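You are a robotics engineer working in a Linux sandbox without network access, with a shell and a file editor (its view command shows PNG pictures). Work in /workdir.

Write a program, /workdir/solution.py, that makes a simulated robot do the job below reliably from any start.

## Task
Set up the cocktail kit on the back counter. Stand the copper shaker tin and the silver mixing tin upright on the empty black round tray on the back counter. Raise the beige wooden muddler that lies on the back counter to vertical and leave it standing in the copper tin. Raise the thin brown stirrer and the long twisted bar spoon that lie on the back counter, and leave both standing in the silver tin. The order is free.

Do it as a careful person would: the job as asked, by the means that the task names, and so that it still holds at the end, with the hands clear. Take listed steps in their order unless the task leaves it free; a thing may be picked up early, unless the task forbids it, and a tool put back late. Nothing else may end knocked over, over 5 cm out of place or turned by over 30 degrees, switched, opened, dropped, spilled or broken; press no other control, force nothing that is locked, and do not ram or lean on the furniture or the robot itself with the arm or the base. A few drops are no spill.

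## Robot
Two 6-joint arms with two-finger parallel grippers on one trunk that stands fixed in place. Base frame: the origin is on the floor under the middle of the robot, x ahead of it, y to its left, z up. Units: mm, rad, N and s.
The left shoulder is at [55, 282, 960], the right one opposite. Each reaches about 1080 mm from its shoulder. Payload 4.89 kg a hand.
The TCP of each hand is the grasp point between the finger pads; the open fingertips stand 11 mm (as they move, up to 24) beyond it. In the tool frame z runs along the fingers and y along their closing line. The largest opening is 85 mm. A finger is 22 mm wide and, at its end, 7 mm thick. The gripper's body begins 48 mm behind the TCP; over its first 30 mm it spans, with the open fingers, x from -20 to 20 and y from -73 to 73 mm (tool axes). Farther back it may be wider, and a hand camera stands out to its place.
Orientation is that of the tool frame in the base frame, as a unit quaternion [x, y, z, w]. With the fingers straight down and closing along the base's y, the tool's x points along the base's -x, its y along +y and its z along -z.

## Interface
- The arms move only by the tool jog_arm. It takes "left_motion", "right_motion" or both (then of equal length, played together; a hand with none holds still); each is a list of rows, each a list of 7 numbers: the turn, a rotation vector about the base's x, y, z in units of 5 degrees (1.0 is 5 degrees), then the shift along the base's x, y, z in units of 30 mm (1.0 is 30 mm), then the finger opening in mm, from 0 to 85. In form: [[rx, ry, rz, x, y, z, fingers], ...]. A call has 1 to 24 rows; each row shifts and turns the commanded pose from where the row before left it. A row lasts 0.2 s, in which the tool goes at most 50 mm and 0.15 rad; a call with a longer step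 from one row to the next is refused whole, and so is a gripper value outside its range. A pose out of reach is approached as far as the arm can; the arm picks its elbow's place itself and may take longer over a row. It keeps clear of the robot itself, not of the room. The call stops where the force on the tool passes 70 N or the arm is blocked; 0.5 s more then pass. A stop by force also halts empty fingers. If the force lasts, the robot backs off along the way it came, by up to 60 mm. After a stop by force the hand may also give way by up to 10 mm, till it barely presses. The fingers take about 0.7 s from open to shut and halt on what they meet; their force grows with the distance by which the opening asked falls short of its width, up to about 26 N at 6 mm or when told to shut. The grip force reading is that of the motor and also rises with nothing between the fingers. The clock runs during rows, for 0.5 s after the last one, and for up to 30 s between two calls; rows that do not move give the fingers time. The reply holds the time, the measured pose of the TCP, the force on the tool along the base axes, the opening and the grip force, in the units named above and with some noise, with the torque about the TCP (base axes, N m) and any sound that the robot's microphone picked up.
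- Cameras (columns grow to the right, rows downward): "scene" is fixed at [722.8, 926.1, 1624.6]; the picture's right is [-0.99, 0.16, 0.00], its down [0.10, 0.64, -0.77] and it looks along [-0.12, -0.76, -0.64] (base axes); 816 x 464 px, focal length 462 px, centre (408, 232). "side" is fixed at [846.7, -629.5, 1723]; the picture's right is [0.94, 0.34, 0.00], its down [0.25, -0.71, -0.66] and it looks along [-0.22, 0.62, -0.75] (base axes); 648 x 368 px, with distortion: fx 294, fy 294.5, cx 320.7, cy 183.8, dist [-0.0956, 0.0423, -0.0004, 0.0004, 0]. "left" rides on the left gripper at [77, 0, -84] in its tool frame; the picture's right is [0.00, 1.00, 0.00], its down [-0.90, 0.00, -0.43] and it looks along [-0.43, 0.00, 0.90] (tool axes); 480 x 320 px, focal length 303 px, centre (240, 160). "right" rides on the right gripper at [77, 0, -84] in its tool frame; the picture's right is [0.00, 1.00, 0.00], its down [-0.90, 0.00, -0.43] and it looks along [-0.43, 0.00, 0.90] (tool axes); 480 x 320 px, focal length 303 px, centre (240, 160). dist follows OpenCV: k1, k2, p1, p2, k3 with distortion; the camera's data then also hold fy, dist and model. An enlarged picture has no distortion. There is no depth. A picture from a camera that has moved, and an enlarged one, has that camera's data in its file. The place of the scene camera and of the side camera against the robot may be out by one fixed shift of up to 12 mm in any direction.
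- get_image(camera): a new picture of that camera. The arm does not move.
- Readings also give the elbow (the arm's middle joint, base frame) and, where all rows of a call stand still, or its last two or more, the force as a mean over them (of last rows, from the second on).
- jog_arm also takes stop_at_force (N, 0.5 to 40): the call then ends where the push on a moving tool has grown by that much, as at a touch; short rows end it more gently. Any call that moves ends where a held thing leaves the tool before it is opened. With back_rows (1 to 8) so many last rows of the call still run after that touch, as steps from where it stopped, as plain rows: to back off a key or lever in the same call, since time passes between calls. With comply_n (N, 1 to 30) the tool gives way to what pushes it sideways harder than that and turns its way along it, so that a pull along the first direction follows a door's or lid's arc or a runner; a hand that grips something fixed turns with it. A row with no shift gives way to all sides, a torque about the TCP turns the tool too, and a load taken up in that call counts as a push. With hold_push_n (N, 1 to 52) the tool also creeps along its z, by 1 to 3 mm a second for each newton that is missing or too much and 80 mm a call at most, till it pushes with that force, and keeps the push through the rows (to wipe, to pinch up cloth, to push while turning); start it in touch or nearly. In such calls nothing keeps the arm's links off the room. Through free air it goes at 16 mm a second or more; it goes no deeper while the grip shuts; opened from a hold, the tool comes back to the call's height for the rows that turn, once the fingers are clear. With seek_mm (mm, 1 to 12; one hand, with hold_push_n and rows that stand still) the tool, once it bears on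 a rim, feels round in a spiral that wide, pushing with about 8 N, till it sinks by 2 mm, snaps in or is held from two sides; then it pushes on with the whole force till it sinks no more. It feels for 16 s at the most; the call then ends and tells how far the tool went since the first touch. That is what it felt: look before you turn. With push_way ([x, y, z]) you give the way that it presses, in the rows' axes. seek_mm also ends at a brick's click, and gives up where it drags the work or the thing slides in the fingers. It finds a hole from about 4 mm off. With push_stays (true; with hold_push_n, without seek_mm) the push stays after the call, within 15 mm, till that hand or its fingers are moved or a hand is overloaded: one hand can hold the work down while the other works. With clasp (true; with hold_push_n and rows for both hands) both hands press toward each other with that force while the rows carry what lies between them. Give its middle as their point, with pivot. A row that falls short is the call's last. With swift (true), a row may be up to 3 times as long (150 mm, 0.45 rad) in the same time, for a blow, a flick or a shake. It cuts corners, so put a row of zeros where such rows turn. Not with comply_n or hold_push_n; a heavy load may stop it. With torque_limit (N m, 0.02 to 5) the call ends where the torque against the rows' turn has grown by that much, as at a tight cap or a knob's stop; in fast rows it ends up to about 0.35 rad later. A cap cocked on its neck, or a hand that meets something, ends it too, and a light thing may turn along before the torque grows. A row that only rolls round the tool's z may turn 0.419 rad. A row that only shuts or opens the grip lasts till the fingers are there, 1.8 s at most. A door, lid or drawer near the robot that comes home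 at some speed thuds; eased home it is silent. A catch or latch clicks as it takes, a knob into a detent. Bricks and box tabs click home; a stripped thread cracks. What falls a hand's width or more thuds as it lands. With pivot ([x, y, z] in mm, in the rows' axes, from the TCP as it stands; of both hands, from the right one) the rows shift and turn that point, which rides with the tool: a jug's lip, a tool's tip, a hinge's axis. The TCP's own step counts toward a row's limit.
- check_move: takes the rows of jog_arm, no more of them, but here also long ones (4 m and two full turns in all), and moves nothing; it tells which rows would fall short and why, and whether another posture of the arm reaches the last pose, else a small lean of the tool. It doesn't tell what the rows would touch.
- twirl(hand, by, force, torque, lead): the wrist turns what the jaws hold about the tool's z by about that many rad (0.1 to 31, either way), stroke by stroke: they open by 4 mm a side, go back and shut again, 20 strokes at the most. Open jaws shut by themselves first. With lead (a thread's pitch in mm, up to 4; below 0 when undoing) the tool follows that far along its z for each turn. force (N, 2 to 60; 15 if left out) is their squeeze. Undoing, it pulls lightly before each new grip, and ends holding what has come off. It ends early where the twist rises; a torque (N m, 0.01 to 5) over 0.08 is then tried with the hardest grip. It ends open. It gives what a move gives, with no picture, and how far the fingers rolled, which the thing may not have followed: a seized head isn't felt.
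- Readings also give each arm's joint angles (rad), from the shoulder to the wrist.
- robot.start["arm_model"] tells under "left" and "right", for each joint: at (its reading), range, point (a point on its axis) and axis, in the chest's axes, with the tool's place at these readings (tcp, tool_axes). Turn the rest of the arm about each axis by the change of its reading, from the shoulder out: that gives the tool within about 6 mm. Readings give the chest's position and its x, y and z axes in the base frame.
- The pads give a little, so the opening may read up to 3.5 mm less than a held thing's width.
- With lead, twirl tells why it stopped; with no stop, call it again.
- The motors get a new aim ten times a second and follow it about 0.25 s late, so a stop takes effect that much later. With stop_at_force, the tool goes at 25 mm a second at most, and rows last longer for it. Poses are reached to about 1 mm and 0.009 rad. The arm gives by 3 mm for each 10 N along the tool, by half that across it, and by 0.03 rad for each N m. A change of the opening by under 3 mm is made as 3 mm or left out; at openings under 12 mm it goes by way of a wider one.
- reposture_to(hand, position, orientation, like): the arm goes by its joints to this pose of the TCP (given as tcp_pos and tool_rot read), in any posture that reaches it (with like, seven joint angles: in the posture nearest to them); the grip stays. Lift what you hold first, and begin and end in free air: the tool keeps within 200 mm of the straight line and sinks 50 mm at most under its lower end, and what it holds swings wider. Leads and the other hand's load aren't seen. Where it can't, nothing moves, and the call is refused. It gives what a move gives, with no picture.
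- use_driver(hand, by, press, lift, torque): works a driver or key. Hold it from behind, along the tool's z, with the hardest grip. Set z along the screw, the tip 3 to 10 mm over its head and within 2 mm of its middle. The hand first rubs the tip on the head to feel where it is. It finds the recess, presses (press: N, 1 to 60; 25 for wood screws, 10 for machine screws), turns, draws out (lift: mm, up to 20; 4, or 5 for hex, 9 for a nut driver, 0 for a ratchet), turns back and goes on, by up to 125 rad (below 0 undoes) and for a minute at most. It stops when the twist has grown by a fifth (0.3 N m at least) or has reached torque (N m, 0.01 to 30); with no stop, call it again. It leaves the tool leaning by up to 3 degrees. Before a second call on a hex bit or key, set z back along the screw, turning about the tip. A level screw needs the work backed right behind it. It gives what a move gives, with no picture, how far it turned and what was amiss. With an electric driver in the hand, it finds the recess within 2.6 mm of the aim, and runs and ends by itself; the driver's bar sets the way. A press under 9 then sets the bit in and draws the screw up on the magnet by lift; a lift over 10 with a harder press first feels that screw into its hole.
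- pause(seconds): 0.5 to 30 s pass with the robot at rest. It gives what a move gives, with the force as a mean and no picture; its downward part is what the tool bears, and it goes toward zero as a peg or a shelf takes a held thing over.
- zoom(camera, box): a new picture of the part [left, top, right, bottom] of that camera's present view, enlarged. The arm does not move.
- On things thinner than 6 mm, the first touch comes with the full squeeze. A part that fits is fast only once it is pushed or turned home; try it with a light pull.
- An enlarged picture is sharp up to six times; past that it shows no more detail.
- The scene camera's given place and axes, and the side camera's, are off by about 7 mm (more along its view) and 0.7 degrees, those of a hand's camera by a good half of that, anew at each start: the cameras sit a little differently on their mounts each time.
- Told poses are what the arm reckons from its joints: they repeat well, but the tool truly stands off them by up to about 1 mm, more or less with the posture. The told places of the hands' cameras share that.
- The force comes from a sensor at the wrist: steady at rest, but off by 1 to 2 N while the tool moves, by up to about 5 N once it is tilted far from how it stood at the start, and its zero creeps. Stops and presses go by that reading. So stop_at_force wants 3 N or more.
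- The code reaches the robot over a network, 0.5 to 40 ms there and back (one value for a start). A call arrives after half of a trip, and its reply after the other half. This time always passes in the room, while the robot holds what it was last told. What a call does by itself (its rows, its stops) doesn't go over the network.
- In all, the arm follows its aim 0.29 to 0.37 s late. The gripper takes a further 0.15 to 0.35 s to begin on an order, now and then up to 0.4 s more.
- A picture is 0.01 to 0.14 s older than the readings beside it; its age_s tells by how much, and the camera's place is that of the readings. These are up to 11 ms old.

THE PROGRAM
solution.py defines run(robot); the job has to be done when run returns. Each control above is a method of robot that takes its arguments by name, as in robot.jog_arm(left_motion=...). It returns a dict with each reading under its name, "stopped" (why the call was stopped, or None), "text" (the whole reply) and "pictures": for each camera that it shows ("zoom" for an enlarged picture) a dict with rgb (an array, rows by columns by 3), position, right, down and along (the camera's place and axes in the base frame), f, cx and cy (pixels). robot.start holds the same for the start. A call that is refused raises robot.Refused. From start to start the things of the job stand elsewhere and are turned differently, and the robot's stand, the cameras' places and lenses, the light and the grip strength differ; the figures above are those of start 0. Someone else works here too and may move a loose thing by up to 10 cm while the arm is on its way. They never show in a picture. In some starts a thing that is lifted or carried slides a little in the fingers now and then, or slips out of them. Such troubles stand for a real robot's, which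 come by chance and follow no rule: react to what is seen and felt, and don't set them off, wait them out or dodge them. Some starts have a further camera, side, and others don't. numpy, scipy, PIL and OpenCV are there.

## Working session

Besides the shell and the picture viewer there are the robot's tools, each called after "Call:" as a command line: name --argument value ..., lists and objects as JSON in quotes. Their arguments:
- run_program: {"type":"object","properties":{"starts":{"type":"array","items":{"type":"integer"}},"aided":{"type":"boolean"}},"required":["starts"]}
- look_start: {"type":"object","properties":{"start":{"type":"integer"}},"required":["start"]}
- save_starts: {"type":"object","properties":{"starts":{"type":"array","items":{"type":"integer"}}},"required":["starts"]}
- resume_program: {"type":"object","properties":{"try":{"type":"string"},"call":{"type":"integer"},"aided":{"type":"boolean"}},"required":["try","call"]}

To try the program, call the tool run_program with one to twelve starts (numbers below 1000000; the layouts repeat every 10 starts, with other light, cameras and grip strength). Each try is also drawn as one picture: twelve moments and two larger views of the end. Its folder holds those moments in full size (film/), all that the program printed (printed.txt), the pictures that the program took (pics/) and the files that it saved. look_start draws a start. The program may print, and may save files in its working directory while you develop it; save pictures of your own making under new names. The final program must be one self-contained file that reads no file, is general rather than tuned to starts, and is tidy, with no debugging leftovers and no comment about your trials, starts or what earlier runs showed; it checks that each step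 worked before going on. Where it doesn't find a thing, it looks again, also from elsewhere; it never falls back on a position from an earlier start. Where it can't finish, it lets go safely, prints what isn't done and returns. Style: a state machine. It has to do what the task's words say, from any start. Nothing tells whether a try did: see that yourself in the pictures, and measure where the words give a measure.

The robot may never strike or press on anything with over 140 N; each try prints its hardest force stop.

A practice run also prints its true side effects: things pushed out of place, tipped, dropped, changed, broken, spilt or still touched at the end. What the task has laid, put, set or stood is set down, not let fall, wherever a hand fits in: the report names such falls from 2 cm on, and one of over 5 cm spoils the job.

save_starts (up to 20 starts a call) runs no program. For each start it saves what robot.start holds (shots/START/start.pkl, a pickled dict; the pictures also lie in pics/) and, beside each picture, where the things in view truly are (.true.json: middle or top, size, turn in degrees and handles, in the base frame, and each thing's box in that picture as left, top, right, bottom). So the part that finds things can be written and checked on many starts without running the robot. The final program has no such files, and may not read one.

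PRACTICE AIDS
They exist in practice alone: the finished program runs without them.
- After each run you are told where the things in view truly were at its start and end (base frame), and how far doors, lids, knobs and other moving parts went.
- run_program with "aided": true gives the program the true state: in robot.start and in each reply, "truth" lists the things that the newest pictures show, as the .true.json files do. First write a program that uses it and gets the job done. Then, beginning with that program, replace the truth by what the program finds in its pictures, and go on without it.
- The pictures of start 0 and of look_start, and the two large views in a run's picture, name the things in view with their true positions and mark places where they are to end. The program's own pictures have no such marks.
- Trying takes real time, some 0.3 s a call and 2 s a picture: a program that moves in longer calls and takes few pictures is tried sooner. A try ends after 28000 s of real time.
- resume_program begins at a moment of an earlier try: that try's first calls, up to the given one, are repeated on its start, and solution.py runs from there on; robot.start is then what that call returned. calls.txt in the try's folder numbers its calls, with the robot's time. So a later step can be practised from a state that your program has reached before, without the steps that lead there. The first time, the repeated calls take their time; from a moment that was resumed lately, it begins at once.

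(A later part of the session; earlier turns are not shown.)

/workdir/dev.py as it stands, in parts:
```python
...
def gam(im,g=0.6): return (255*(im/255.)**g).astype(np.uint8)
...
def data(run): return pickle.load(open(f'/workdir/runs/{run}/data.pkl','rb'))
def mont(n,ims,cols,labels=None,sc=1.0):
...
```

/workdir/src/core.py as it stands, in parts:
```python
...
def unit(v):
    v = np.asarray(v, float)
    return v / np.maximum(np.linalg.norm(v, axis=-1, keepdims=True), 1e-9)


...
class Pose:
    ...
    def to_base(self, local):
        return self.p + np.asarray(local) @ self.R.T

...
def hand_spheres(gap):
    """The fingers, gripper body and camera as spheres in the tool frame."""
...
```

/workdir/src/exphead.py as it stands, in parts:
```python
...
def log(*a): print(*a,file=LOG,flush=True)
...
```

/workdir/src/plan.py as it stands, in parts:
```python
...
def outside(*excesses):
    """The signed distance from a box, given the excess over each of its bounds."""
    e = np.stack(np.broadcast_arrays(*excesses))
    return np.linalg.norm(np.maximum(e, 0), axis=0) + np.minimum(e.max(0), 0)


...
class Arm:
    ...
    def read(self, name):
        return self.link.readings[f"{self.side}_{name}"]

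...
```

```bash
cd /workdir && cat src/plan.py
```

```text
# ---------------------------------------------------------------- the things

@dataclass(frozen=True)
class TinShape:
    height: float
    foot: float      # radius at the base
    mouth: float     # radius at the rim
    floor: float     # height of the inner floor


@dataclass(frozen=True)
class StickShape:
    length: float
    radius: float    # where it is gripped
    grip: float      # distance of the grip from the working end
    tin: str


TINS = {"copper tin": TinShape(170.0, 30.0, 45.0, 7.0), "silver tin": TinShape(150.0, 31.0, 46.0, 7.0)}
STICKS = {"muddler": StickShape(205.0, 12.0, 187.0, "copper tin"),
          "stirrer": StickShape(171.0, 2.0, 157.0, "silver tin"),
          "bar spoon": StickShape(290.0, 3.0, 195.0, "silver tin")}


@dataclass
class Body:
    """A tin or a stick: the segment from its base or working end (foot) to its other end (head)."""
    name: str
    foot: np.ndarray
    head: np.ndarray

    @property
    def axis(self):
        return unit(self.head - self.foot)

    @property
    def middle(self):
        return (self.foot + self.head) / 2

    @property
    def radii(self):
        if self.name in TINS:
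            return TINS[self.name].foot, TINS[self.name].mouth
        return (max(STICKS[self.name].radius + 2, 6.0),) * 2

    def moved(self, transform):
        return replace(self, foot=transform(self.foot), head=transform(self.head))

    def distance(self, points):
        d = points - self.foot
        along, length = d @ self.axis, np.linalg.norm(self.head - self.foot)
        across = np.linalg.norm(d - along[..., None] * self.axis, axis=-1) - np.interp(along, [0, length], self.radii)
        return outside(across, np.maximum(-along, along - length))

    def spheres(self):
        thin, thick = self.radii
        spheres = chain(self.foot + self.axis * thin, self.head - self.axis * thick * 0.6, thick, 20.0)
        spheres[:, 3] = np.linspace(thin + 0.1 * (thick - thin), thick, len(spheres))
        return spheres


# ---------------------------------------------------------------- planning

def outside(*excesses):
    """The signed distance from a box, given the excess over each of its bounds."""
    e = np.stack(np.broadcast_arrays(*excesses))
    return np.linalg.norm(np.maximum(e, 0), axis=0) + np.minimum(e.max(0), 0)


@dataclass
class Room:
    """What is known of the counter and of what is on it."""
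    front: float = 480.0
    tray: np.ndarray = None
    bodies: dict = field(default_factory=dict)

    def distance(self, points, skip=()):
        """The distance of points from the furniture and from the things not named in skip."""
        x, y, z = np.moveaxis(points, -1, 0)
        depth = x - self.front
        found = [outside(GLASS_DEPTH - depth, z - GLASS_TOP), outside(SHELF_DEPTH - depth, SHELF_UNDERSIDE - z)]
        if "counter" not in skip:
            found.append(outside(-40 - depth, z - COUNTER_Z))
        if self.tray is not None:
            found.append(outside(-depth, y - self.tray[1] + TRAY_RADIUS + 15, z - STACK_TOP))
            if "tray" not in skip:
                found.append(outside(np.hypot(x - self.tray[0], y - self.tray[1]) - TRAY_RADIUS,
                                     z - COUNTER_Z - TRAY_RIM))
        found += [body.distance(points) for name, body in self.bodies.items() if name not in skip]
        return np.min(found, axis=0)


def glide(a, b):
    """Poses on the straight way from a to b, as arrays of positions and rotations."""
    spin = Rotation.from_matrix(b.R @ a.R.T).as_rotvec()
    t = np.linspace(0, 1, 2 + int(np.linalg.norm(b.p - a.p) / 8 + np.linalg.norm(spin) / 0.04))[:, None]
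    return a.p + t * (b.p - a.p), Rotation.from_rotvec(t * spin).as_matrix() @ a.R


def join(*paths):
    return tuple(np.concatenate(part) for part in zip(*paths))


class Failed(Exception):
    """A step did not work out."""


class Arm:
    """Plans and makes the moves of one arm, and knows what its hand holds."""

    def __init__(self, side, link, room):
        self.side, self.link, self.room = side, link, room
        self.kinematics = Kinematics(side, link.robot.start)
        self.other = None
        self.opening = 85.0
        self.held = None      # a Body in the tool frame

    def read(self, name):
        return self.link.readings[f"{self.side}_{name}"]

    @property
    def pose(self):
        return Pose(np.array(self.read("tcp_pos"), float), Rotation.from_quat(self.read("tool_rot")).as_matrix())

    def spheres(self, path, opening, held=None):
        p, R = path
        q, margin, centres, radii = self.kinematics.solve(p, R)
        local = hand_spheres(opening) if held is None else np.vstack([hand_spheres(opening), held.spheres()])
        hand = p[:, None] + np.einsum("nij,sj->nsi", R, local[:, :3])
        return q, margin, np.concatenate([centres, hand], axis=1), np.r_[radii, local[:, 3]]

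    def clearance(self, path, opening=None, held=None, skip=(), alone=False):
        """The free room around the arm at each pose of a path; far below zero where it can't follow."""
        opening = self.opening if opening is None else opening
        q, margin, centres, radii = self.spheres(path, opening, held)
        free = (self.room.distance(centres, skip) - radii).min(1)
        if not alone:
            _, _, theirs, their_radii = self.other.spheres(glide(self.other.pose, self.other.pose), 85.0)
            apart = np.linalg.norm(centres[:, :, None] - theirs[0], axis=-1) - their_radii - radii[:, None]
            free = np.minimum(free, apart.min((1, 2)) - 25)
        jump = np.r_[0, np.abs(np.diff(q, axis=0)).max(1)] > 0.5
        return np.where((margin < 0.02) | jump, -200 + 100 * np.minimum(margin, 0), free)

    def route(self, goal, room_wanted=25.0, skip=(), low=False):
        """A short way to goal that keeps clear of everything; with low, at the height of its ends."""
        start = self.pose
        q = self.kinematics.solve(*join(glide(start, start), glide(goal, goal)))[0][[0, -1]]
        ends = self.clearance(join(glide(start, start), glide(goal, goal))[:2], held=self.held, skip=skip)
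        free_start = max(float(ends[0]), -20.0)
        free_goal = float(self.clearance(glide(goal, goal), held=self.held, skip=skip)[0])
        if free_goal < -5:
            raise Failed(f"the {self.side} arm has no room at {goal.p.round()}")

        def path_through(vias):
            knots = np.array([np.r_[start.p, 0], *vias, np.r_[goal.p, 1]])
            weight = np.r_[1, 1, 1, 200 * np.abs(q[1] - q[0])[3:].max()]
            s = np.r_[0, np.cumsum(np.linalg.norm(np.diff(knots, axis=0) * weight, axis=1) + 1e-6)]
            at = np.linspace(0, s[-1], 2 + int(s[-1] / 14))
            points = np.stack([np.interp(at, s, column) for column in knots.T], axis=1)
            return (points[:, :3], self.kinematics.orientation(q[0] + points[:, 3:] * (q[1] - q[0]))), at

        def cost(vias):
            path, at = path_through(vias)
            needed = np.minimum(room_wanted, np.minimum(free_start - 2 + at / 8, free_goal - 2 + at[::-1] / 8))
            free = self.clearance(path, held=self.held, skip=skip)
            lack = float((needed - free)[1:].max())
            return at[-1] + 60 * max(lack, 0), lack

        random = np.random.default_rng(1)
        best, (best_cost, lack) = [], cost([])
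        spread = np.array([90.0, 90.0, 0.0 if low else 90.0, 0.3])
        for trial in range(300):
            if lack <= 0 and (not best or trial >= 90):
                break
            if best and trial % 3:
                vias = best + random.normal(size=(2, 4)) * spread * 0.25
            else:
                t = np.sort(random.random(2))[:, None]
                vias = np.c_[start.p + t * (goal.p - start.p), t] + random.normal(size=(2, 4)) * spread
            vias[:, 3] = np.sort(np.clip(vias[:, 3], 0, 1))
            new_cost, new_lack = cost(vias)
            if new_cost < best_cost:
                best, best_cost, lack = list(vias), new_cost, new_lack
        if lack > 0.6 * room_wanted:
            raise Failed(f"the {self.side} arm finds no clear way to {goal.p.round()}")
        return path_through(best)[0]

    def rows(self, path, speed):
        """The rows that follow a path at speed (mm a row), easing in and out."""
        here = self.pose
        p, R = np.vstack([here.p, path[0][1:]]), Rotation.from_matrix(np.concatenate([here.R[None], path[1][1:]]))
        spins = (R[1:] * R[:-1].inv()).as_rotvec()
        effort = np.maximum(np.linalg.norm(np.diff(p, axis=0), axis=1) / speed,
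                            np.linalg.norm(spins, axis=1) / min(0.13, speed / 250))
        s = np.r_[0, np.cumsum(effort + 1e-9)]
        count = math.ceil(s[-1]) + (2 if s[-1] > 2 and speed > 10 else 0)
        pace = np.minimum(1, np.minimum(np.arange(1, count + 1), np.arange(count, 0, -1)) / 3) if speed > 10 \
            else np.ones(count)
        index = np.interp(np.r_[0, np.cumsum(pace)] / pace.sum() * s[-1], s, np.arange(len(s)))
        i = np.minimum(index.astype(int), len(s) - 2)
        part = (index - i)[:, None]
        points = p[i] + part * (p[i + 1] - p[i])
        turns = Rotation.from_rotvec(part * spins[i]) * R[i]
        steps = np.c_[np.degrees((turns[1:] * turns[:-1].inv()).as_rotvec()) / 5, np.diff(points, axis=0) / 30]
        return [[*map(float, step), self.opening] for step in steps]

    def follow(self, path, speed=40.0, **options):
        """Moves along a path; gives the reason if the move was stopped."""
        rows = self.rows(path, speed)
        calls = math.ceil(len(rows) / 24)
        size = math.ceil(len(rows) / calls)
        for first in range(0, len(rows), size):
            stopped = self.link.jog(self.side, rows[first:first + size], **options)
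            if stopped:
                return stopped
        return None

    def slide(self, goal, speed=25.0):
        """Goes straight to goal."""
        stopped = self.follow(glide(self.pose, goal), speed)
        if stopped:
            raise Failed(f"the {self.side} arm was stopped: {stopped}")

    def travel(self, goal, speed=40.0, **planning):
        """Goes to goal around whatever is in the way."""
        stopped = self.follow(self.route(goal, **planning), speed)
        if stopped:
            raise Failed(f"the {self.side} arm was stopped: {stopped}")

    def feel(self, shift, force=3.0, speed=1.2):
        """Creeps by shift until something is touched; tells whether it was."""
        return self.follow(glide(self.pose, self.pose.shifted(shift)), speed, stop_at_force=force)

    def fingers(self, opening):
        self.opening = float(opening)
        self.link.jog(self.side, [[0.0] * 6 + [self.opening]] * 3)


class Link:
    """The connection to the robot, with its newest readings."""

    def __init__(self, robot):
        self.robot = robot
        self.readings = dict(robot.start)

    def jog(self, side, rows, **options):
        try:
            reply = self.robot.jog_arm(**{f"{side}_motion": rows}, **options)
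        except self.robot.Refused as refusal:
            raise Failed(f"a move was refused: {refusal}") from None
        self.readings.update(reply)
        return reply["stopped"]
```

```bash
cd /workdir && cat src/proto.py src/exphead.py dev.py mock.py
```

```text
NAMES={'copper shaker tin':'copper tin','mixing tin':'silver tin','muddler':'muddler','drink stirrer':'stirrer','bar spoon':'bar spoon'}
FRONT={(724,-199):600,(636,-351):500,(693,-197):550,(665,-270):500,(680,-273):550,(715,-220):550,(715,-270):550}
def T(link,name):
    for t in link.readings['truth']:
        if NAMES.get(t['name'],t['name'])==name: return t
def body(t):
    n=NAMES[t['name']]; c=np.array(t['centre'])
    if n in TINS: a=UP*TINS[n].height/2
    else: a=-level(np.radians(t['yaw']))*STICKS[n].length/2
    if n=='stirrer': a=a
    return Body(n,c-a,c+a)

import pickle
def run(robot):
    data=[]
    try: go(robot,data)
    finally: pickle.dump(data,open('data.pkl','wb'))
def go(robot,data):
    link=Link(robot); room=Room()
    L,Rr=Arm('left',link,room),Arm('right',link,room); L.other,Rr.other=Rr,L
    cur=[None]; known={}
    def note():
        for t in link.readings.get('truth') or []:
            n=NAMES.get(t['name'],t['name'])
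            if n in known and n!=cur[0] and np.linalg.norm(np.subtract(known[n]['centre'],t['centre']))>4: print('MOVED',n,known[n]['centre'],t['centre'])
            known[n]=t
    jog0=link.jog
    def jog(side,rows,**o):
        s=jog0(side,rows,**o)
        a=L if side=='left' else Rr
        t=T(link,cur[0]) if cur[0] else None
        print('  %.1f'%link.readings['clock'],side[0],len(rows),a.pose.p,'F',a.read('force'),'gap',a.read('finger_gap'),a.read('grip_force'),(s or '')[:110],'nt',len(link.readings['truth']), (a.pose.to_local(t['centre']).round().tolist(),t['centre'],t['yaw'],t['tilt']) if t else '')
        note()
        return s
    link.jog=jog
    def upd(cams,tag=''):
        for c in cams:
            if c:
                r=robot.get_image(camera=c); link.readings['truth']=r['truth']; note()
                t=T(link,cur[0]) if cur[0] else None
                print('   pic',c,tag,'nt',len(r['truth']),(t['centre'],t['yaw'],t['tilt']) if t else '')
                data.append(dict(tag=tag,cam=c,pic=r['pictures'][c],truth=r['truth'],known=dict(known),cur=cur[0],readings={k:v for k,v in link.readings.items() if k.startswith(('left_','right_'))},held=L.held and (L.held.foot,L.held.head)))
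            note()
            for n in list(TINS)+list(STICKS):
                t=T(link,n)
                if t and (n in TINS or t['centre'][2]<930) and not (n==cur[0] and (L.held or Rr.held)): room.bodies[n]=body(t)
            t=T(link,'medium round tray')
            if t: room.tray=np.array(t['centre'][:2])
    upd([None])
    F=room.front=FRONT[tuple(int(v) for v in room.tray)]
    if F==500 and room.bodies['copper tin'].foot[0]>700: F=550
    sv=pointing(0,math.radians(78))
    L.travel(Pose(np.array([F-20,430,1240.]),sv)); upd(['left'],'survey')
    Rr.travel(Pose(np.array([F-20,-260,1240.]),sv)); upd(['right'],'survey')
    L.travel(Pose(np.array([F-20,160,1240.]),sv)); upd(['left'],'survey')
    L.travel(Pose(np.array([F-60,480,1240.]),sv))
    Rr.travel(Pose(np.array([F-20,-20,1240.]),sv)); upd(['right'],'survey')
    A=Rr
    for n,sg in (('copper tin',-1),('silver tin',1)):
      for attempt in range(2):
        try:
            print('==',n); cur[0]=n
            sh=TINS[n]
            def grasp():
                b=room.bodies[n]; best=None
                for hd in np.radians(np.arange(-40,70,15)):
                  for pitch in np.radians([75,65,55]):
                    for side in (-1,1):
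                        out=level(hd+side*math.pi/2); tau=math.atan((sh.mouth-sh.foot)/sh.height)
                        w=-(UP*math.cos(tau)+out*math.sin(tau)); h=level(hd)
                        R=frame(w*math.sin(pitch)+h*math.cos(pitch),-h*math.sin(pitch)+w*math.cos(pitch))
                        g=Pose(b.head+out*(sh.mouth-1.5)+w*16-R[:,2]*6,R)
                        spot=np.r_[room.tray+sg*68*np.array([0.64,0.77]),COUNTER_Z+8]
                        c=A.clearance(glide(g.shifted(UP*90),g),36,skip=(n,)).min()
                        e=g.shifted(spot-b.foot)
                        c=min(c,A.clearance(glide(e.shifted(UP*60),e),36,skip=(n,)).min())
                        sc=min(c,40)-abs(hd-0.3)*5-abs(pitch-1.2)*10
                        if best is None or sc>best[0]: best=(sc,g,c,hd,pitch,side)
                print(np.round(best[2:],2)); return best[1]
            g=grasp(); A.opening=85
            A.travel(g.shifted(UP*90))
            upd(('right','scene'),'hover'); g=grasp(); A.opening=36
            A.travel(g.shifted(UP*55),room_wanted=10)
            upd(('right',),'near')
            A.slide(g,15); A.fingers(0)
            b=room.bodies.pop(n); A.held=b.moved(A.pose.to_local)
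            A.slide(A.pose.shifted(UP*45),10)
            upd(('right',),'lifted')
            spot=np.r_[room.tray+sg*68*np.array([0.64,0.77]),COUNTER_Z+45]
            goal=g.shifted(spot-b.foot)
            A.travel(goal,speed=25,room_wanted=12,low=True)
            upd(('right',),'carried')
            A.slide(A.pose.shifted(-UP*30),10)
            A.feel(-UP*16)
            A.fingers(30); A.held=None
            room.bodies[n]=b.moved(lambda p:p+spot-b.foot-UP*40)
            A.slide(A.pose.shifted(UP*70),15); A.opening=85
            A.travel(Pose(np.array([F-20,-260 if sg>0 else -150,1240.]),sv)); upd(('right',),'placed')
            break
        except Failed as e:
            print('FAILED',e); A.held=None; A.fingers(36); A.slide(A.pose.shifted(UP*70)); A.travel(Pose(np.array([F-20,-100,1240.]),sv)); upd(('right','scene'),'failed')
    def watch(tin):
        best=None
        for hd in (90,80,70,60):
          for z in (1340,1310,1280,1250):
            for d in (280,320):
              R=pointing(math.radians(hd),math.atan2(z-1150,d)+0.444)
              eye=np.r_[tin.foot[:2]-d*level(math.radians(hd))[:2],z]
              g=Pose(eye-R@[77,0,-84],R)
              c=Rr.clearance(glide(g,g),85,alone=True).min()
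              sc=min(c,25)-abs(hd-80)*0.3+(z-1340)*0.08-(d-280)*0.03
              if best is None or sc>best[0]: best=(sc,g,hd,z,d,c)
        print('watch',np.round(best[2:])); Rr.opening=85
        Rr.travel(best[1])
    for n in ('stirrer','muddler','bar spoon'):
      for attempt in range(2):
        try:
            print('==',n); cur[0]=n
            sh=STICKS[n]; gap=26 if sh.radius<5 else 50
            watch(room.bodies[sh.tin])
            def grasp():
                b=room.bodies[n]; best=None
                for flip in (0,1):
                  bb=Body(n,b.head,b.foot) if flip else b
                  for th in (5,-5):
                    for dy in (0,0.1,-0.1):
                      R=pointing(azimuth(bb.axis)+dy,math.radians(90+th))
                      pt=bb.foot+bb.axis*sh.grip; pt[2]=COUNTER_Z+11*abs(math.sin(math.radians(th)))
                      g=Pose(pt-R[:,2]*fingertip(gap),R)
                      c=L.clearance(glide(g.shifted(UP*60),g),gap,skip=('counter',n)).min()
                      sc=min(c,15)-flip*10-abs(th-10)*0.2-abs(dy)*20
                      if best is None or sc>best[0]: best=(sc,g,bb,th,flip,c)
                print(np.round(best[3:],1)); return best[1:4]
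            g,b,th=grasp(); L.opening=85
            L.travel(g.shifted(UP*90))
            upd(('left','scene'),'hover'); g,b,th=grasp(); L.opening=gap
            L.travel(g.shifted(UP*40),room_wanted=10)
            upd(('left',),'near')
            L.slide(g.shifted(UP*6),15)
            L.feel(-UP*12,speed=1.0)
            L.slide(L.pose.shifted(UP*(0.8 if sh.radius<5 else 2.5)))
            L.fingers(0)
            room.bodies.pop(n); L.held=b.moved(L.pose.to_local)
            L.slide(L.pose.shifted(UP*40),8)
            upd(('left',),'lifted'); upd(('right',),'empty')
            tin=room.bodies[sh.tin]
            best=None
            for hd in np.radians(np.arange(-70,20,10)):
                ax=L.held.axis
                pitch=math.atan2(-ax[2],-ax[0])
                R=pointing(hd,pitch+(0.1 if n=='stirrer' else 0))
                low=Pose(tin.foot+UP*4-R@L.held.foot-(level(hd)*8 if n=='stirrer' else 0),R); high=low.shifted(UP*(TINS[sh.tin].height+15))
                c=L.clearance(glide(high,low),skip=(sh.tin,'tray'),held=None).min()
                sc=min(c,40)-abs(hd+0.4)*10
                if best is None or sc>best[0]: best=(sc,low,high,hd,c,pitch)
            print(np.round(best[3:],2)); _,low,high=best[:3]
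            L.travel(high,speed=30,room_wanted=20)
            upd(['right'],'above')
            L.slide(low.shifted(UP*10),15)
            L.feel(-UP*10)
            upd(['right'],'in')
            L.fingers(gap+10); L.held=None
            L.slide(L.pose.shifted(-low.R[:,2]*70+UP*10),10)
            L.opening=85
            L.travel(Pose(np.array([F-20,300,1240.]),sv))
            upd(['right','left'],'done')
            break
        except Failed as e:
            print('FAILED',e); L.held=None; L.fingers(50); L.slide(L.pose.shifted(UP*30)); L.travel(Pose(np.array([F-20,200,1240.]),sv)); upd(('left','scene'),'failed')
    Rr.travel(Pose(np.array([F-20,-260,1240.]),sv)); upd(('right',),'final')

NAMES={'copper shaker tin':'copper tin','mixing tin':'silver tin','muddler':'muddler','drink stirrer':'stirrer','bar spoon':'bar spoon'}
FRONT={(724,-199):600,(636,-351):500,(693,-197):550,(665,-270):500,(680,-273):550,(715,-220):550,(715,-270):550}
LOG=open('log.txt','w')
def log(*a): print(*a,file=LOG,flush=True)
def tbody(t):
    n=NAMES[t['name']]; c=np.array(t['centre'])
    a=UP*TINS[n].height/2 if n in TINS else -level(np.radians(t['yaw']))*STICKS[n].length/2
    return Body(n,c-a,c+a)
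def setup(robot):
    link=Link(robot); room=Room()
    L,Rr=Arm('left',link,room),Arm('right',link,room); L.other,Rr.other=Rr,L
    for t in robot.start['truth']:
        if t['name'] in NAMES: room.bodies[NAMES[t['name']]]=tbody(t)
        if t['name']=='medium round tray': room.tray=np.array(t['centre'][:2])
    room.front=FRONT[tuple(int(v) for v in room.tray)]
    return link,room,L,Rr
import pickle,json,glob,numpy as np,cv2
def load(s): return pickle.load(open(f'/workdir/shots/{s}/start.pkl','rb'))
def truth(s):
    T={}
    for f in glob.glob(f'/workdir/shots/{s}/pics/*.true.json'):
        for t in json.load(open(f))['things']: T[t['name']]=t
    return T
def proj(c,P):
    d=np.asarray(P,float)-np.asarray(c['position'])
    z=d@np.asarray(c['along']); x=d@np.asarray(c['right'])/z; y=d@np.asarray(c['down'])/z
    if 'dist' in c:
        k1,k2,p1,p2,k3=c['dist']; r=x*x+y*y; s=1+k1*r+k2*r*r+k3*r**3
        x,y=x*s+2*p1*x*y+p2*(r+2*x*x), y*s+p1*(r+2*y*y)+2*p2*x*y
    return np.stack([c['cx']+c['f']*x,c['cy']+c.get('fy',c['f'])*y],-1)
def ray(c,u,v):
    return np.asarray(c['along'])+np.asarray(c['right'])*(u-c['cx'])/c['f']+np.asarray(c['down'])*(v-c['cy'])/c['f']
def onz(c,u,v,z):
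    r=ray(c,u,v); p=np.asarray(c['position']); return p+r*(z-p[2])/r[2]
def ortho(c,z,x0,x1,y0,y1,res=1.0):
    X,Y=np.meshgrid(np.arange(x0,x1,res),np.arange(y0,y1,res),indexing='ij')
    uv=proj(c,np.stack([X,Y,np.full_like(X,z)],-1)).astype(np.float32)-0.5
    return cv2.remap(c['rgb'],uv[...,0],uv[...,1],cv2.INTER_LINEAR)
def gam(im,g=0.6): return (255*(im/255.)**g).astype(np.uint8)
def save(n,im): cv2.imwrite(f'/workdir/v/{n}.png',im[...,::-1])
def loadpic(p):
    c=json.load(open(p[:-4]+'.json')); c['rgb']=cv2.imread(p)[...,::-1].copy(); return c
def plane(c,o,a,b,ar,br,res=1.0,grid=20,g=0.5):
    """image over the plane o+s*a+t*b ; columns s, rows t"""
    S,T=np.meshgrid(np.arange(*ar,res),np.arange(*br,res))
    P=np.asarray(o,float)+S[...,None]*np.asarray(a,float)+T[...,None]*np.asarray(b,float)
    uv=proj(c,P).astype(np.float32)-0.5
    im=gam(cv2.remap(c['rgb'],uv[...,0],uv[...,1],cv2.INTER_CUBIC),g)
    if grid:
        for s in range(int(np.ceil(ar[0]/grid))*grid,int(ar[1]),grid):
            u=int((s-ar[0])/res); im[::4,u]=(255,255,0); cv2.putText(im,str(s),(u-8,10),0,0.33,(0,255,255))
        for t in range(int(np.ceil(br[0]/grid))*grid,int(br[1]),grid):
            v=int((t-br[0])/res); im[v,::4]=(255,255,0); cv2.putText(im,str(t),(0,v-2),0,0.33,(0,255,255))
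    return im
def data(run): return pickle.load(open(f'/workdir/runs/{run}/data.pkl','rb'))
def mont(n,ims,cols,labels=None,sc=1.0):
    ims=[cv2.resize(i,None,fx=sc,fy=sc,interpolation=cv2.INTER_AREA) if sc!=1 else i.copy() for i in ims]
    H=max(i.shape[0] for i in ims);W=max(i.shape[1] for i in ims)
    M=np.zeros((H*((len(ims)+cols-1)//cols),W*cols,3),np.uint8)
    for k,i in enumerate(ims):
        if labels: cv2.putText(i,str(labels[k]),(3,12),0,0.42,(255,255,0))
        M[k//cols*H:k//cols*H+i.shape[0],k%cols*W:k%cols*W+i.shape[1]]=i
    save(n,M)
# kinematic stand-in for the robot: checks that the planning runs through
import sys,numpy as np,dev,time
from scipy.spatial.transform import Rotation as Ro
class Mock:
    class Refused(Exception): pass
    def __init__(s,k):
        s.start=dev.load(k); s.start['truth']=list(dev.truth(k).values()); s.r={k:v for k,v in s.start.items() if k not in('pictures','arm_model')}
        s.r['truth']=[]
    def jog_arm(s,**k):
        for h in('left','right'):
            rows=k.get(h+'_motion')
            if not rows: continue
            assert len(rows)<=24
            for r in rows:
                assert np.linalg.norm(r[3:6])*30<=50 and np.radians(np.linalg.norm(r[:3])*5)<=0.15,r
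                s.r[h+'_tcp_pos']=(np.array(s.r[h+'_tcp_pos'])+np.array(r[3:6])*30).round(2).tolist()
                s.r[h+'_tool_rot']=(Ro.from_rotvec(np.radians(r[:3])*5)*Ro.from_quat(s.r[h+'_tool_rot'])).as_quat().tolist()
                s.r[h+'_finger_gap']=r[6]; s.r['clock']+=0.2
        return dict(s.r)
    def get_image(s,camera): return dict(truth=[],pictures={camera:None})
if __name__=='__main__':
    exec(open('solution.py').read())
    for k in sys.argv[1:]:
        print('#########',k); t=time.time(); go(Mock(int(k)),[]); print('time',time.time()-t)
```

```bash
cd /workdir && cat > t3.py <<'E'
from dev import *
for s in (3,5):
    D=data(f'006_start{s}')
    print([(i,d['tag'],d['cam'],d['cur']) for i,d in enumerate(D)])
D=data('006_start5')
ims=[gam(d['pic']['rgb']) for d in D if d['cam']!='scene']
lab=[f"{i} {d['tag']} {d['cam']} {d['cur']}" for i,d in enumerate(D) if d['cam']!='scene']
mont('a',ims[:16],4,lab[:16]); mont('b',ims[16:],4,lab[16:],0.85)
print(D[0]['known'])
print({k:v for k,v in D[0]['pic'].items() if k!='rgb'})
E
python3 t3.py
```

```text
[(0, 'survey', 'left', None), (1, 'survey', 'right', None), (2, 'survey', 'left', None), (3, 'survey', 'right', None), (4, 'hover', 'right', 'copper tin'), (5, 'hover', 'scene', 'copper tin'), (6, 'near', 'right', 'copper tin'), (7, 'lifted', 'right', 'copper tin'), (8, 'carried', 'right', 'copper tin'), (9, 'placed', 'right', 'copper tin'), (10, 'hover', 'right', 'silver tin'), (11, 'hover', 'scene', 'silver tin'), (12, 'near', 'right', 'silver tin'), (13, 'lifted', 'right', 'silver tin'), (14, 'carried', 'right', 'silver tin'), (15, 'placed', 'right', 'silver tin'), (16, 'hover', 'left', 'stirrer'), (17, 'hover', 'scene', 'stirrer'), (18, 'near', 'left', 'stirrer'), (19, 'lifted', 'left', 'stirrer'),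 (20, 'empty', 'right', 'stirrer'), (21, 'above', 'right', 'stirrer'), (22, 'in', 'right', 'stirrer'), (23, 'done', 'right', 'stirrer'), (24, 'done', 'left', 'stirrer'), (25, 'hover', 'left', 'muddler'), (26, 'hover', 'scene', 'muddler'), (27, 'near', 'left', 'muddler'), (28, 'lifted', 'left', 'muddler'), (29, 'empty', 'right', 'muddler'), (30, 'above', 'right', 'muddler'), (31, 'in', 'right', 'muddler'), (32, 'done', 'right', 'muddler'), (33, 'done', 'left', 'muddler'), (34, 'hover', 'left', 'bar spoon'), (35, 'hover', 'scene', 'bar spoon'), (36, 'near', 'left', 'bar spoon'), (37, 'lifted', 'left', 'bar spoon'), (38, 'empty', 'right', 'bar spoon'), (39, 'above', 'right', 'bar spoon'), (40, 'in', 'right', 'bar spoon'), (41, 'done', 'right', 'bar spoon'), (42, 'done', 'left', 'bar spoon'), (43, 'final', 'right', 'bar spoon')]
[(0, 'survey', 'left', None), (1, 'survey', 'right', None), (2, 'survey', 'left', None), (3, 'survey', 'right', None), (4, 'hover', 'right', 'copper tin'), (5, 'hover', 'scene', 'copper tin'), (6, 'near', 'right', 'copper tin'), (7, 'lifted', 'right', 'copper tin'), (8, 'carried', 'right', 'copper tin'), (9, 'placed', 'right', 'copper tin'), (10, 'hover', 'right', 'silver tin'), (11, 'hover', 'scene', 'silver tin'), (12, 'near', 'right', 'silver tin'), (13, 'lifted', 'right', 'silver tin'), (14, 'carried', 'right', 'silver tin'), (15, 'placed', 'right', 'silver tin'), (16, 'hover', 'left', 'stirrer'), (17, 'hover', 'scene', 'stirrer'), (18, 'near', 'left', 'stirrer'), (19, 'lifted', 'left', 'stirrer'), (20, 'empty', 'right', 'stirrer'), (21, 'above', 'right', 'stirrer'), (22, 'in', 'right', 'stirrer'), (23, 'done', 'right', 'stirrer'), (24, 'done', 'left', 'stirrer'), (25, 'hover', 'left', 'muddler'), (26, 'hover', 'scene', 'muddler'), (27, 'near', 'left',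 'muddler'), (28, 'lifted', 'left', 'muddler'), (29, 'empty', 'right', 'muddler'), (30, 'above', 'right', 'muddler'), (31, 'in', 'right', 'muddler'), (32, 'done', 'right', 'muddler'), (33, 'done', 'left', 'muddler'), (34, 'hover', 'left', 'bar spoon'), (35, 'hover', 'scene', 'bar spoon'), (36, 'near', 'left', 'bar spoon'), (37, 'lifted', 'left', 'bar spoon'), (38, 'empty', 'right', 'bar spoon'), (39, 'above', 'right', 'bar spoon'), (40, 'in', 'right', 'bar spoon'), (41, 'done', 'right', 'bar spoon'), (42, 'done', 'left', 'bar spoon'), (43, 'final', 'right', 'bar spoon')]
{'copper tin': {'name': 'copper shaker tin', 'centre': [589.0, 55.0, 985.0], 'size': [90.0, 90.0, 170.0], 'yaw': -156.0, 'tilt': 0, 'foot_top_z': [900.0, 1070.0]}, 'medium round tray': {'name': 'medium round tray', 'centre': [715.0, -220.0, 913.0], 'size': [330.0, 322.0, 27.0], 'yaw': -90.0, 'tilt': 0, 'foot_top_z': [900.0, 927.0]}, 'silver tin': {'name': 'mixing tin', 'centre': [731.0, 114.0, 975.0], 'size': [92.0, 92.0, 150.0], 'yaw': -37.0, 'tilt': 0, 'foot_top_z': [900.0, 1050.0]}, 'muddler': {'name': 'muddler', 'centre': [623.0, 236.0, 913.0], 'size': [205.0, 28.0, 28.0], 'yaw': -6.0, 'tilt': 0, 'foot_top_z': [899.0, 928.0], 'handles': [[582.0, 240.0, 911.0]]}, 'stirrer': {'name': 'drink stirrer', 'centre': [778.0, 302.0, 902.0], 'size': [171.0, 22.0, 4.0], 'yaw': 84.0, 'tilt': 0, 'foot_top_z': [900.0, 904.0]}, 'bar spoon': {'name': 'bar spoon', 'centre': [685.0, 434.0, 904.0], 'size': [290.0, 24.0, 7.0], 'yaw': -178.0, 'tilt': 0, 'foot_top_z': [900.0, 907.0], 'handles': [[729.0, 435.0, 903.0]]}, 'wine glass': {'name': 'wine glass', 'centre': [915.0, 579.0, 1430.0], 'size': [82.0, 71.0, 210.0], 'yaw': -151.0, 'tilt': 180, 'foot_top_z': [1325.0, 1535.0]}}
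{'position': array([ 436.8,  430.4, 1306.6]), 'right': array([0.0046, 1.    , 0.0014]), 'down': array([ 0.7963, -0.0045,  0.6049]), 'along': array([ 0.6049, -0.0017, -0.7963]), 'f': 303.2, 'cx': 240.0, 'cy': 160.0, 'age_s': 0.03}
```

View /workdir/v/a.png

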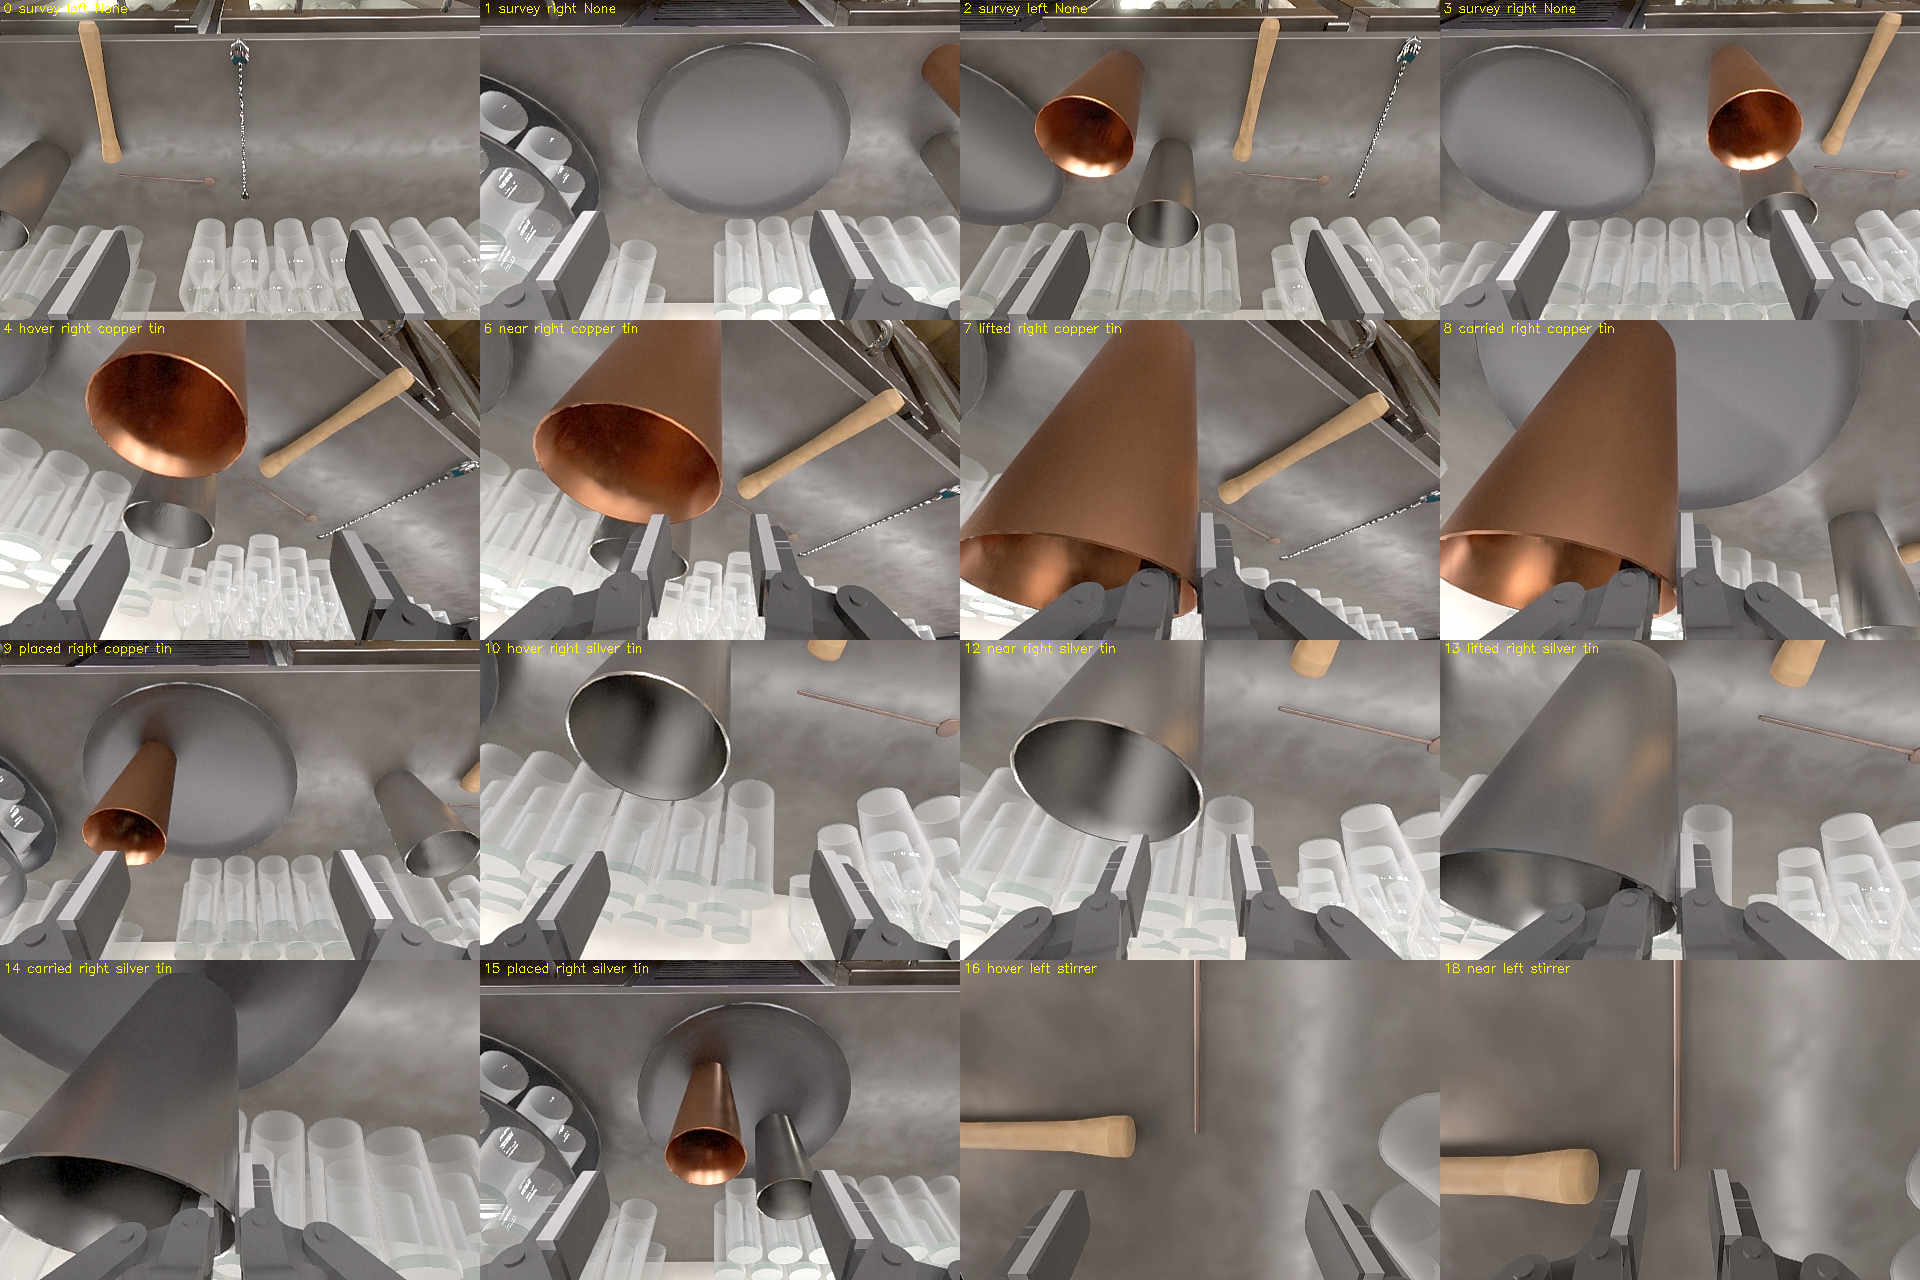

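View /workdir/v/b.png

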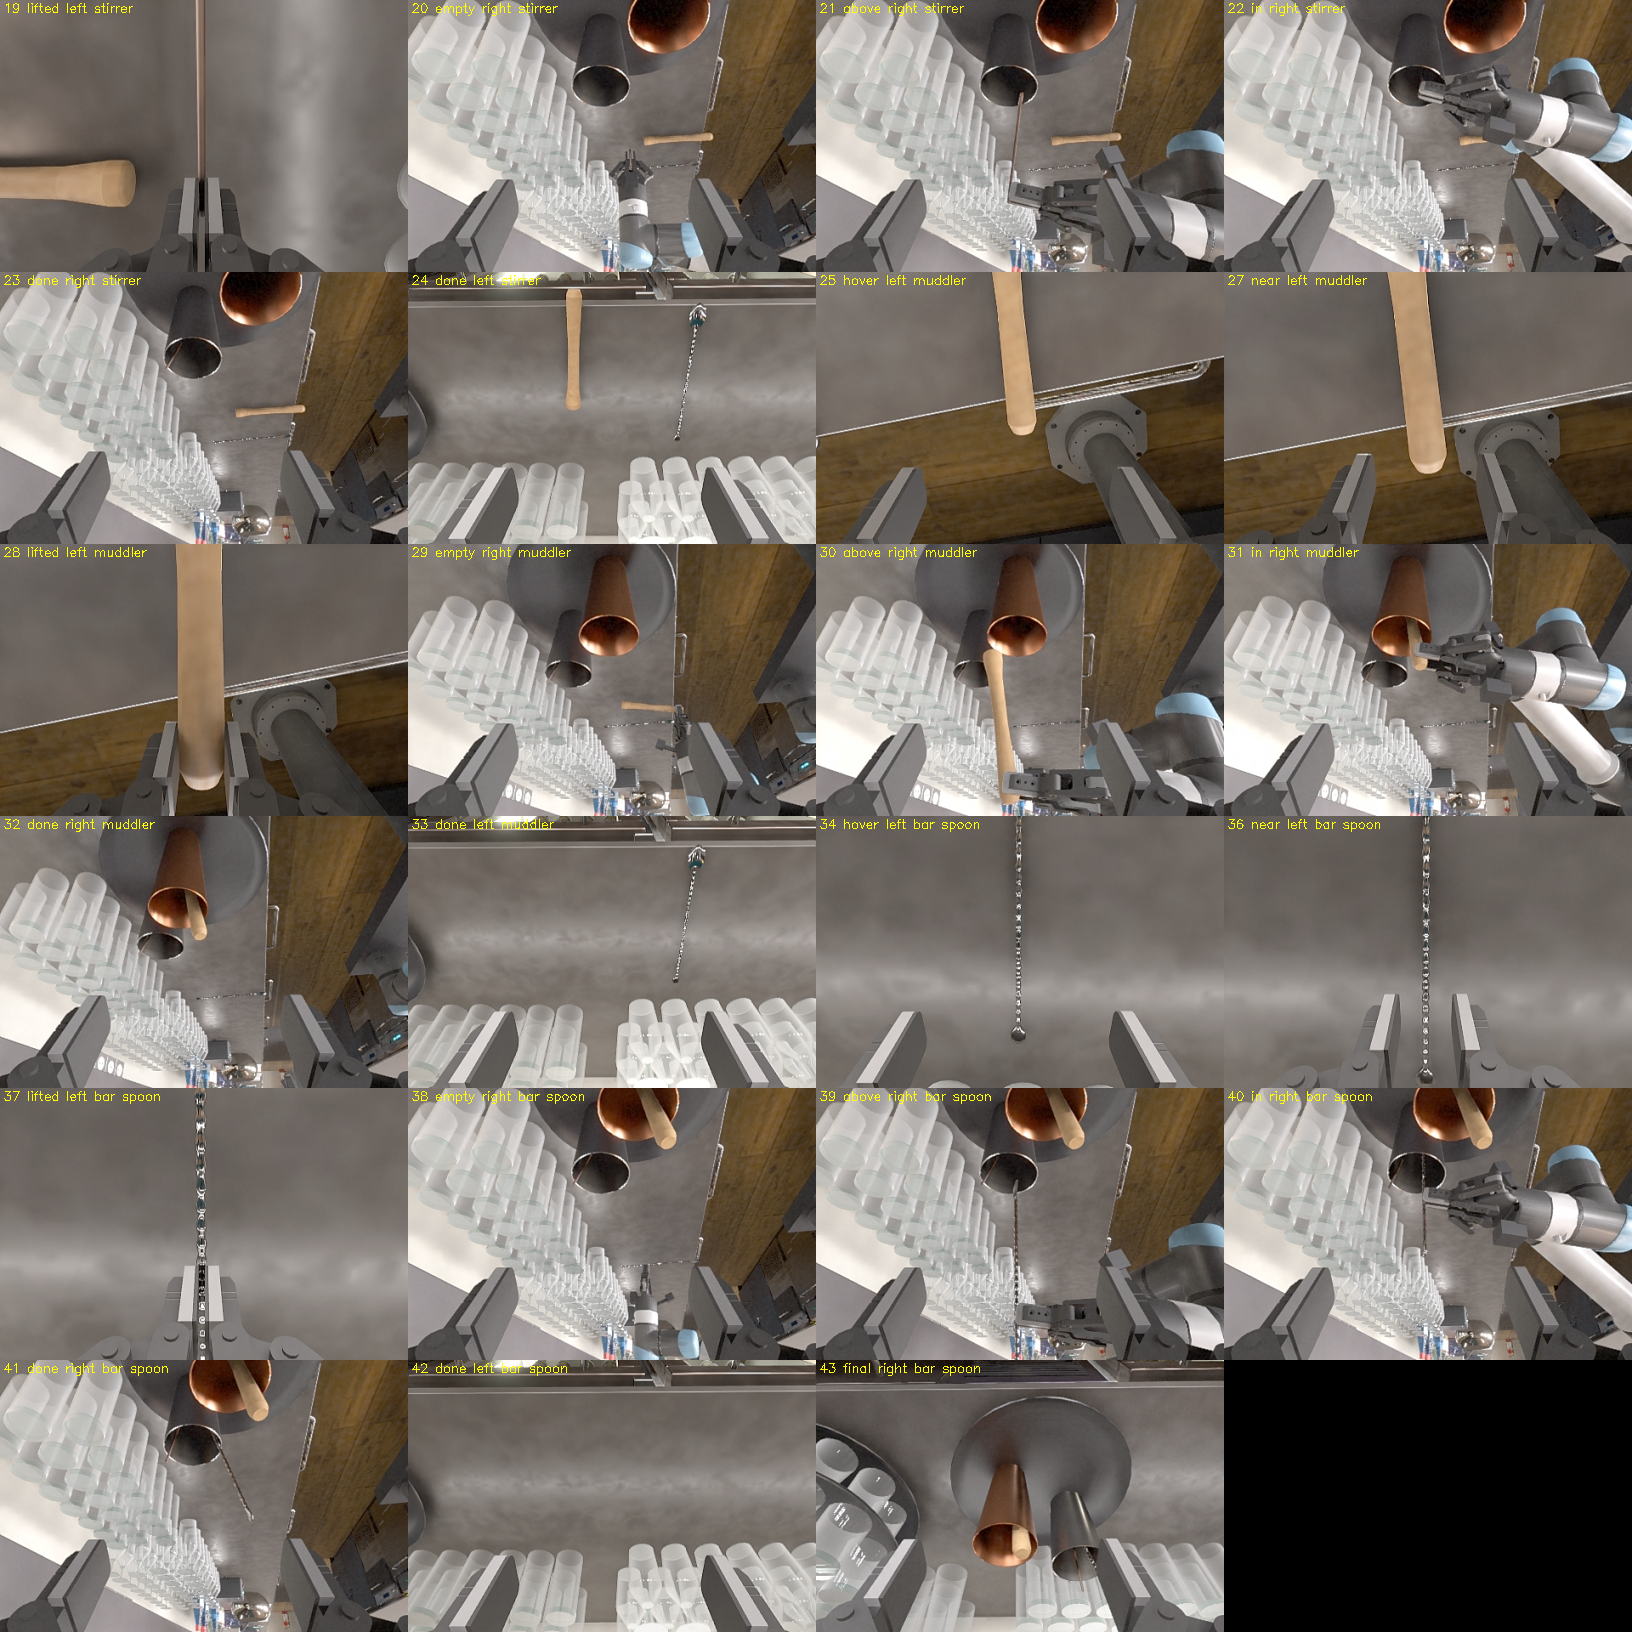

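```bash
cd /workdir && cat > src/vision.py <<'E'


# ---------------------------------------------------------------- pictures

def blur(image, sigma):
    return cv2.GaussianBlur(image, (0, 0), sigma)


class View:
    """A picture with its camera. Spheres (x, y, z, radius) that stand in the way are masked out."""

    def __init__(self, picture, blockers=()):
        self.eye = np.array(picture["position"], float)
        self.axes = np.array([picture["right"], picture["down"], picture["along"]], float)
        self.focal, self.centre = picture["f"], np.array([picture["cx"], picture["cy"]]) - 0.5
        red, green, blue = np.moveaxis(np.log(picture["rgb"].astype(np.float32) + 10), -1, 0)
        self.light, self.warmth, self.redness = (red + 2 * green + blue) / 4, red - blue, red - green
        self.clear = np.ones(self.light.shape, np.float32)
        for *centre, radius in blockers:
            distance = np.linalg.norm(centre - self.eye)
            depth = (centre - self.eye) @ self.axes[2]
            if depth > max(radius, 0.4 * distance):
                cv2.circle(self.clear, tuple(map(int, self.project(np.array(centre)))),
                           int(self.focal * radius / depth), 0, -1)
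        self.fields = {}

    def project(self, points):
        local = (points - self.eye) @ self.axes.T
        return self.centre + self.focal * local[..., :2] / np.maximum(local[..., 2:], 1.0)

    @staticmethod
    def sample(image, pixels):
        """The image at these pixels, zero outside."""
        flat = pixels.reshape(-1, 2).astype(np.float32)
        padded = np.resize(flat, (-(-len(flat) // 1024), 1024, 2))
        values = cv2.remap(image, padded, None, cv2.INTER_LINEAR)
        return values.reshape(-1, *image.shape[2:])[:len(flat)].reshape(*pixels.shape[:-1], *image.shape[2:])

    def edges(self, spread):
        """Per pixel: the edge's direction as a doubled angle, scaled to 0..1 by how plain it is, and the mask."""
        if spread not in self.fields:
            tensor = 0
            for channel, weight, sigma in ((self.light, 1.0, 0.7), (self.warmth, 0.5, 1.0)):
                gy, gx = np.gradient(blur(channel, sigma) * weight)
                tensor = tensor + np.dstack([gy * gy - gx * gx, -2 * gx * gy, gx * gx + gy * gy])
            tensor = blur(tensor, 0.7)
            noise = np.percentile(tensor[..., 2], 30)
            strength = np.sqrt(tensor[..., 2:]) + 1e-6
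            field = tensor[..., :2] / strength / (strength + 2 * math.sqrt(noise) + 0.01) * self.clear[..., None]
            self.fields[spread] = np.dstack([blur(field, spread) if spread else field, self.clear]).astype(np.float32)
        return self.fields[spread]

    def support(self, curves, spread):
        """For each piece of these curves: how well an edge runs along it, and whether it is in view."""
        pixels = self.project(curves)
        step = unit(np.diff(pixels, axis=-2))
        field = self.sample(self.edges(spread), (pixels[..., 1:, :] + pixels[..., :-1, :]) / 2)
        dx, dy = step[..., 0], step[..., 1]
        return field[..., 0] * (dx * dx - dy * dy) + field[..., 1] * 2 * dx * dy, field[..., 2]
E
cat > ev.py <<'E'
import sys,glob,time,dev
from dev import *
for f in ('core','plan','vision'): exec(open(f'/workdir/src/{f}.py').read())
FR={0:600,1:500,2:550,3:500,4:550,5:550,6:550,7:500,8:550,9:500}
def ownblock(d):
    r=d['readings']; s=d['cam']
    P=Pose(np.array(r[s+'_tcp_pos']),Rotation.from_quat(r[s+'_tool_rot']).as_matrix())
    h=hand_spheres(r[s+'_finger_gap']); h=h[(h[:,2]>-68)]
    return np.c_[P.to_base(h[:,:3]),h[:,3]+1]
def view(d): 
    v=View(d['pic'],ownblock(d)); v.rgb=d['pic']['rgb']; return v
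def showfield(v,s=0):
    f=v.edges(s); a=np.arctan2(f[...,1],f[...,0]); m=np.hypot(f[...,0],f[...,1])
    im=cv2.cvtColor(np.dstack([(a/np.pi*90)%180,np.full_like(a,200),np.clip(m*255,0,255)]).astype(np.uint8),cv2.COLOR_HSV2RGB)
    im[v.clear==0]=(gam(v.rgb)[v.clear==0]*np.array([1,0.6,0.6])).astype(np.uint8); return im
E
cat > t3.py <<'E'
from ev import *
ims=[]
for s,i in ((1,2),(2,1),(6,2),(7,3),(8,0),(9,2)):
    d=data(f'006_start{s}')[i]; v=view(d); ims+=[gam(v.rgb),showfield(v)]
mont('a',ims,4)
E
python3 t3.py
```

```text
(no output)
```

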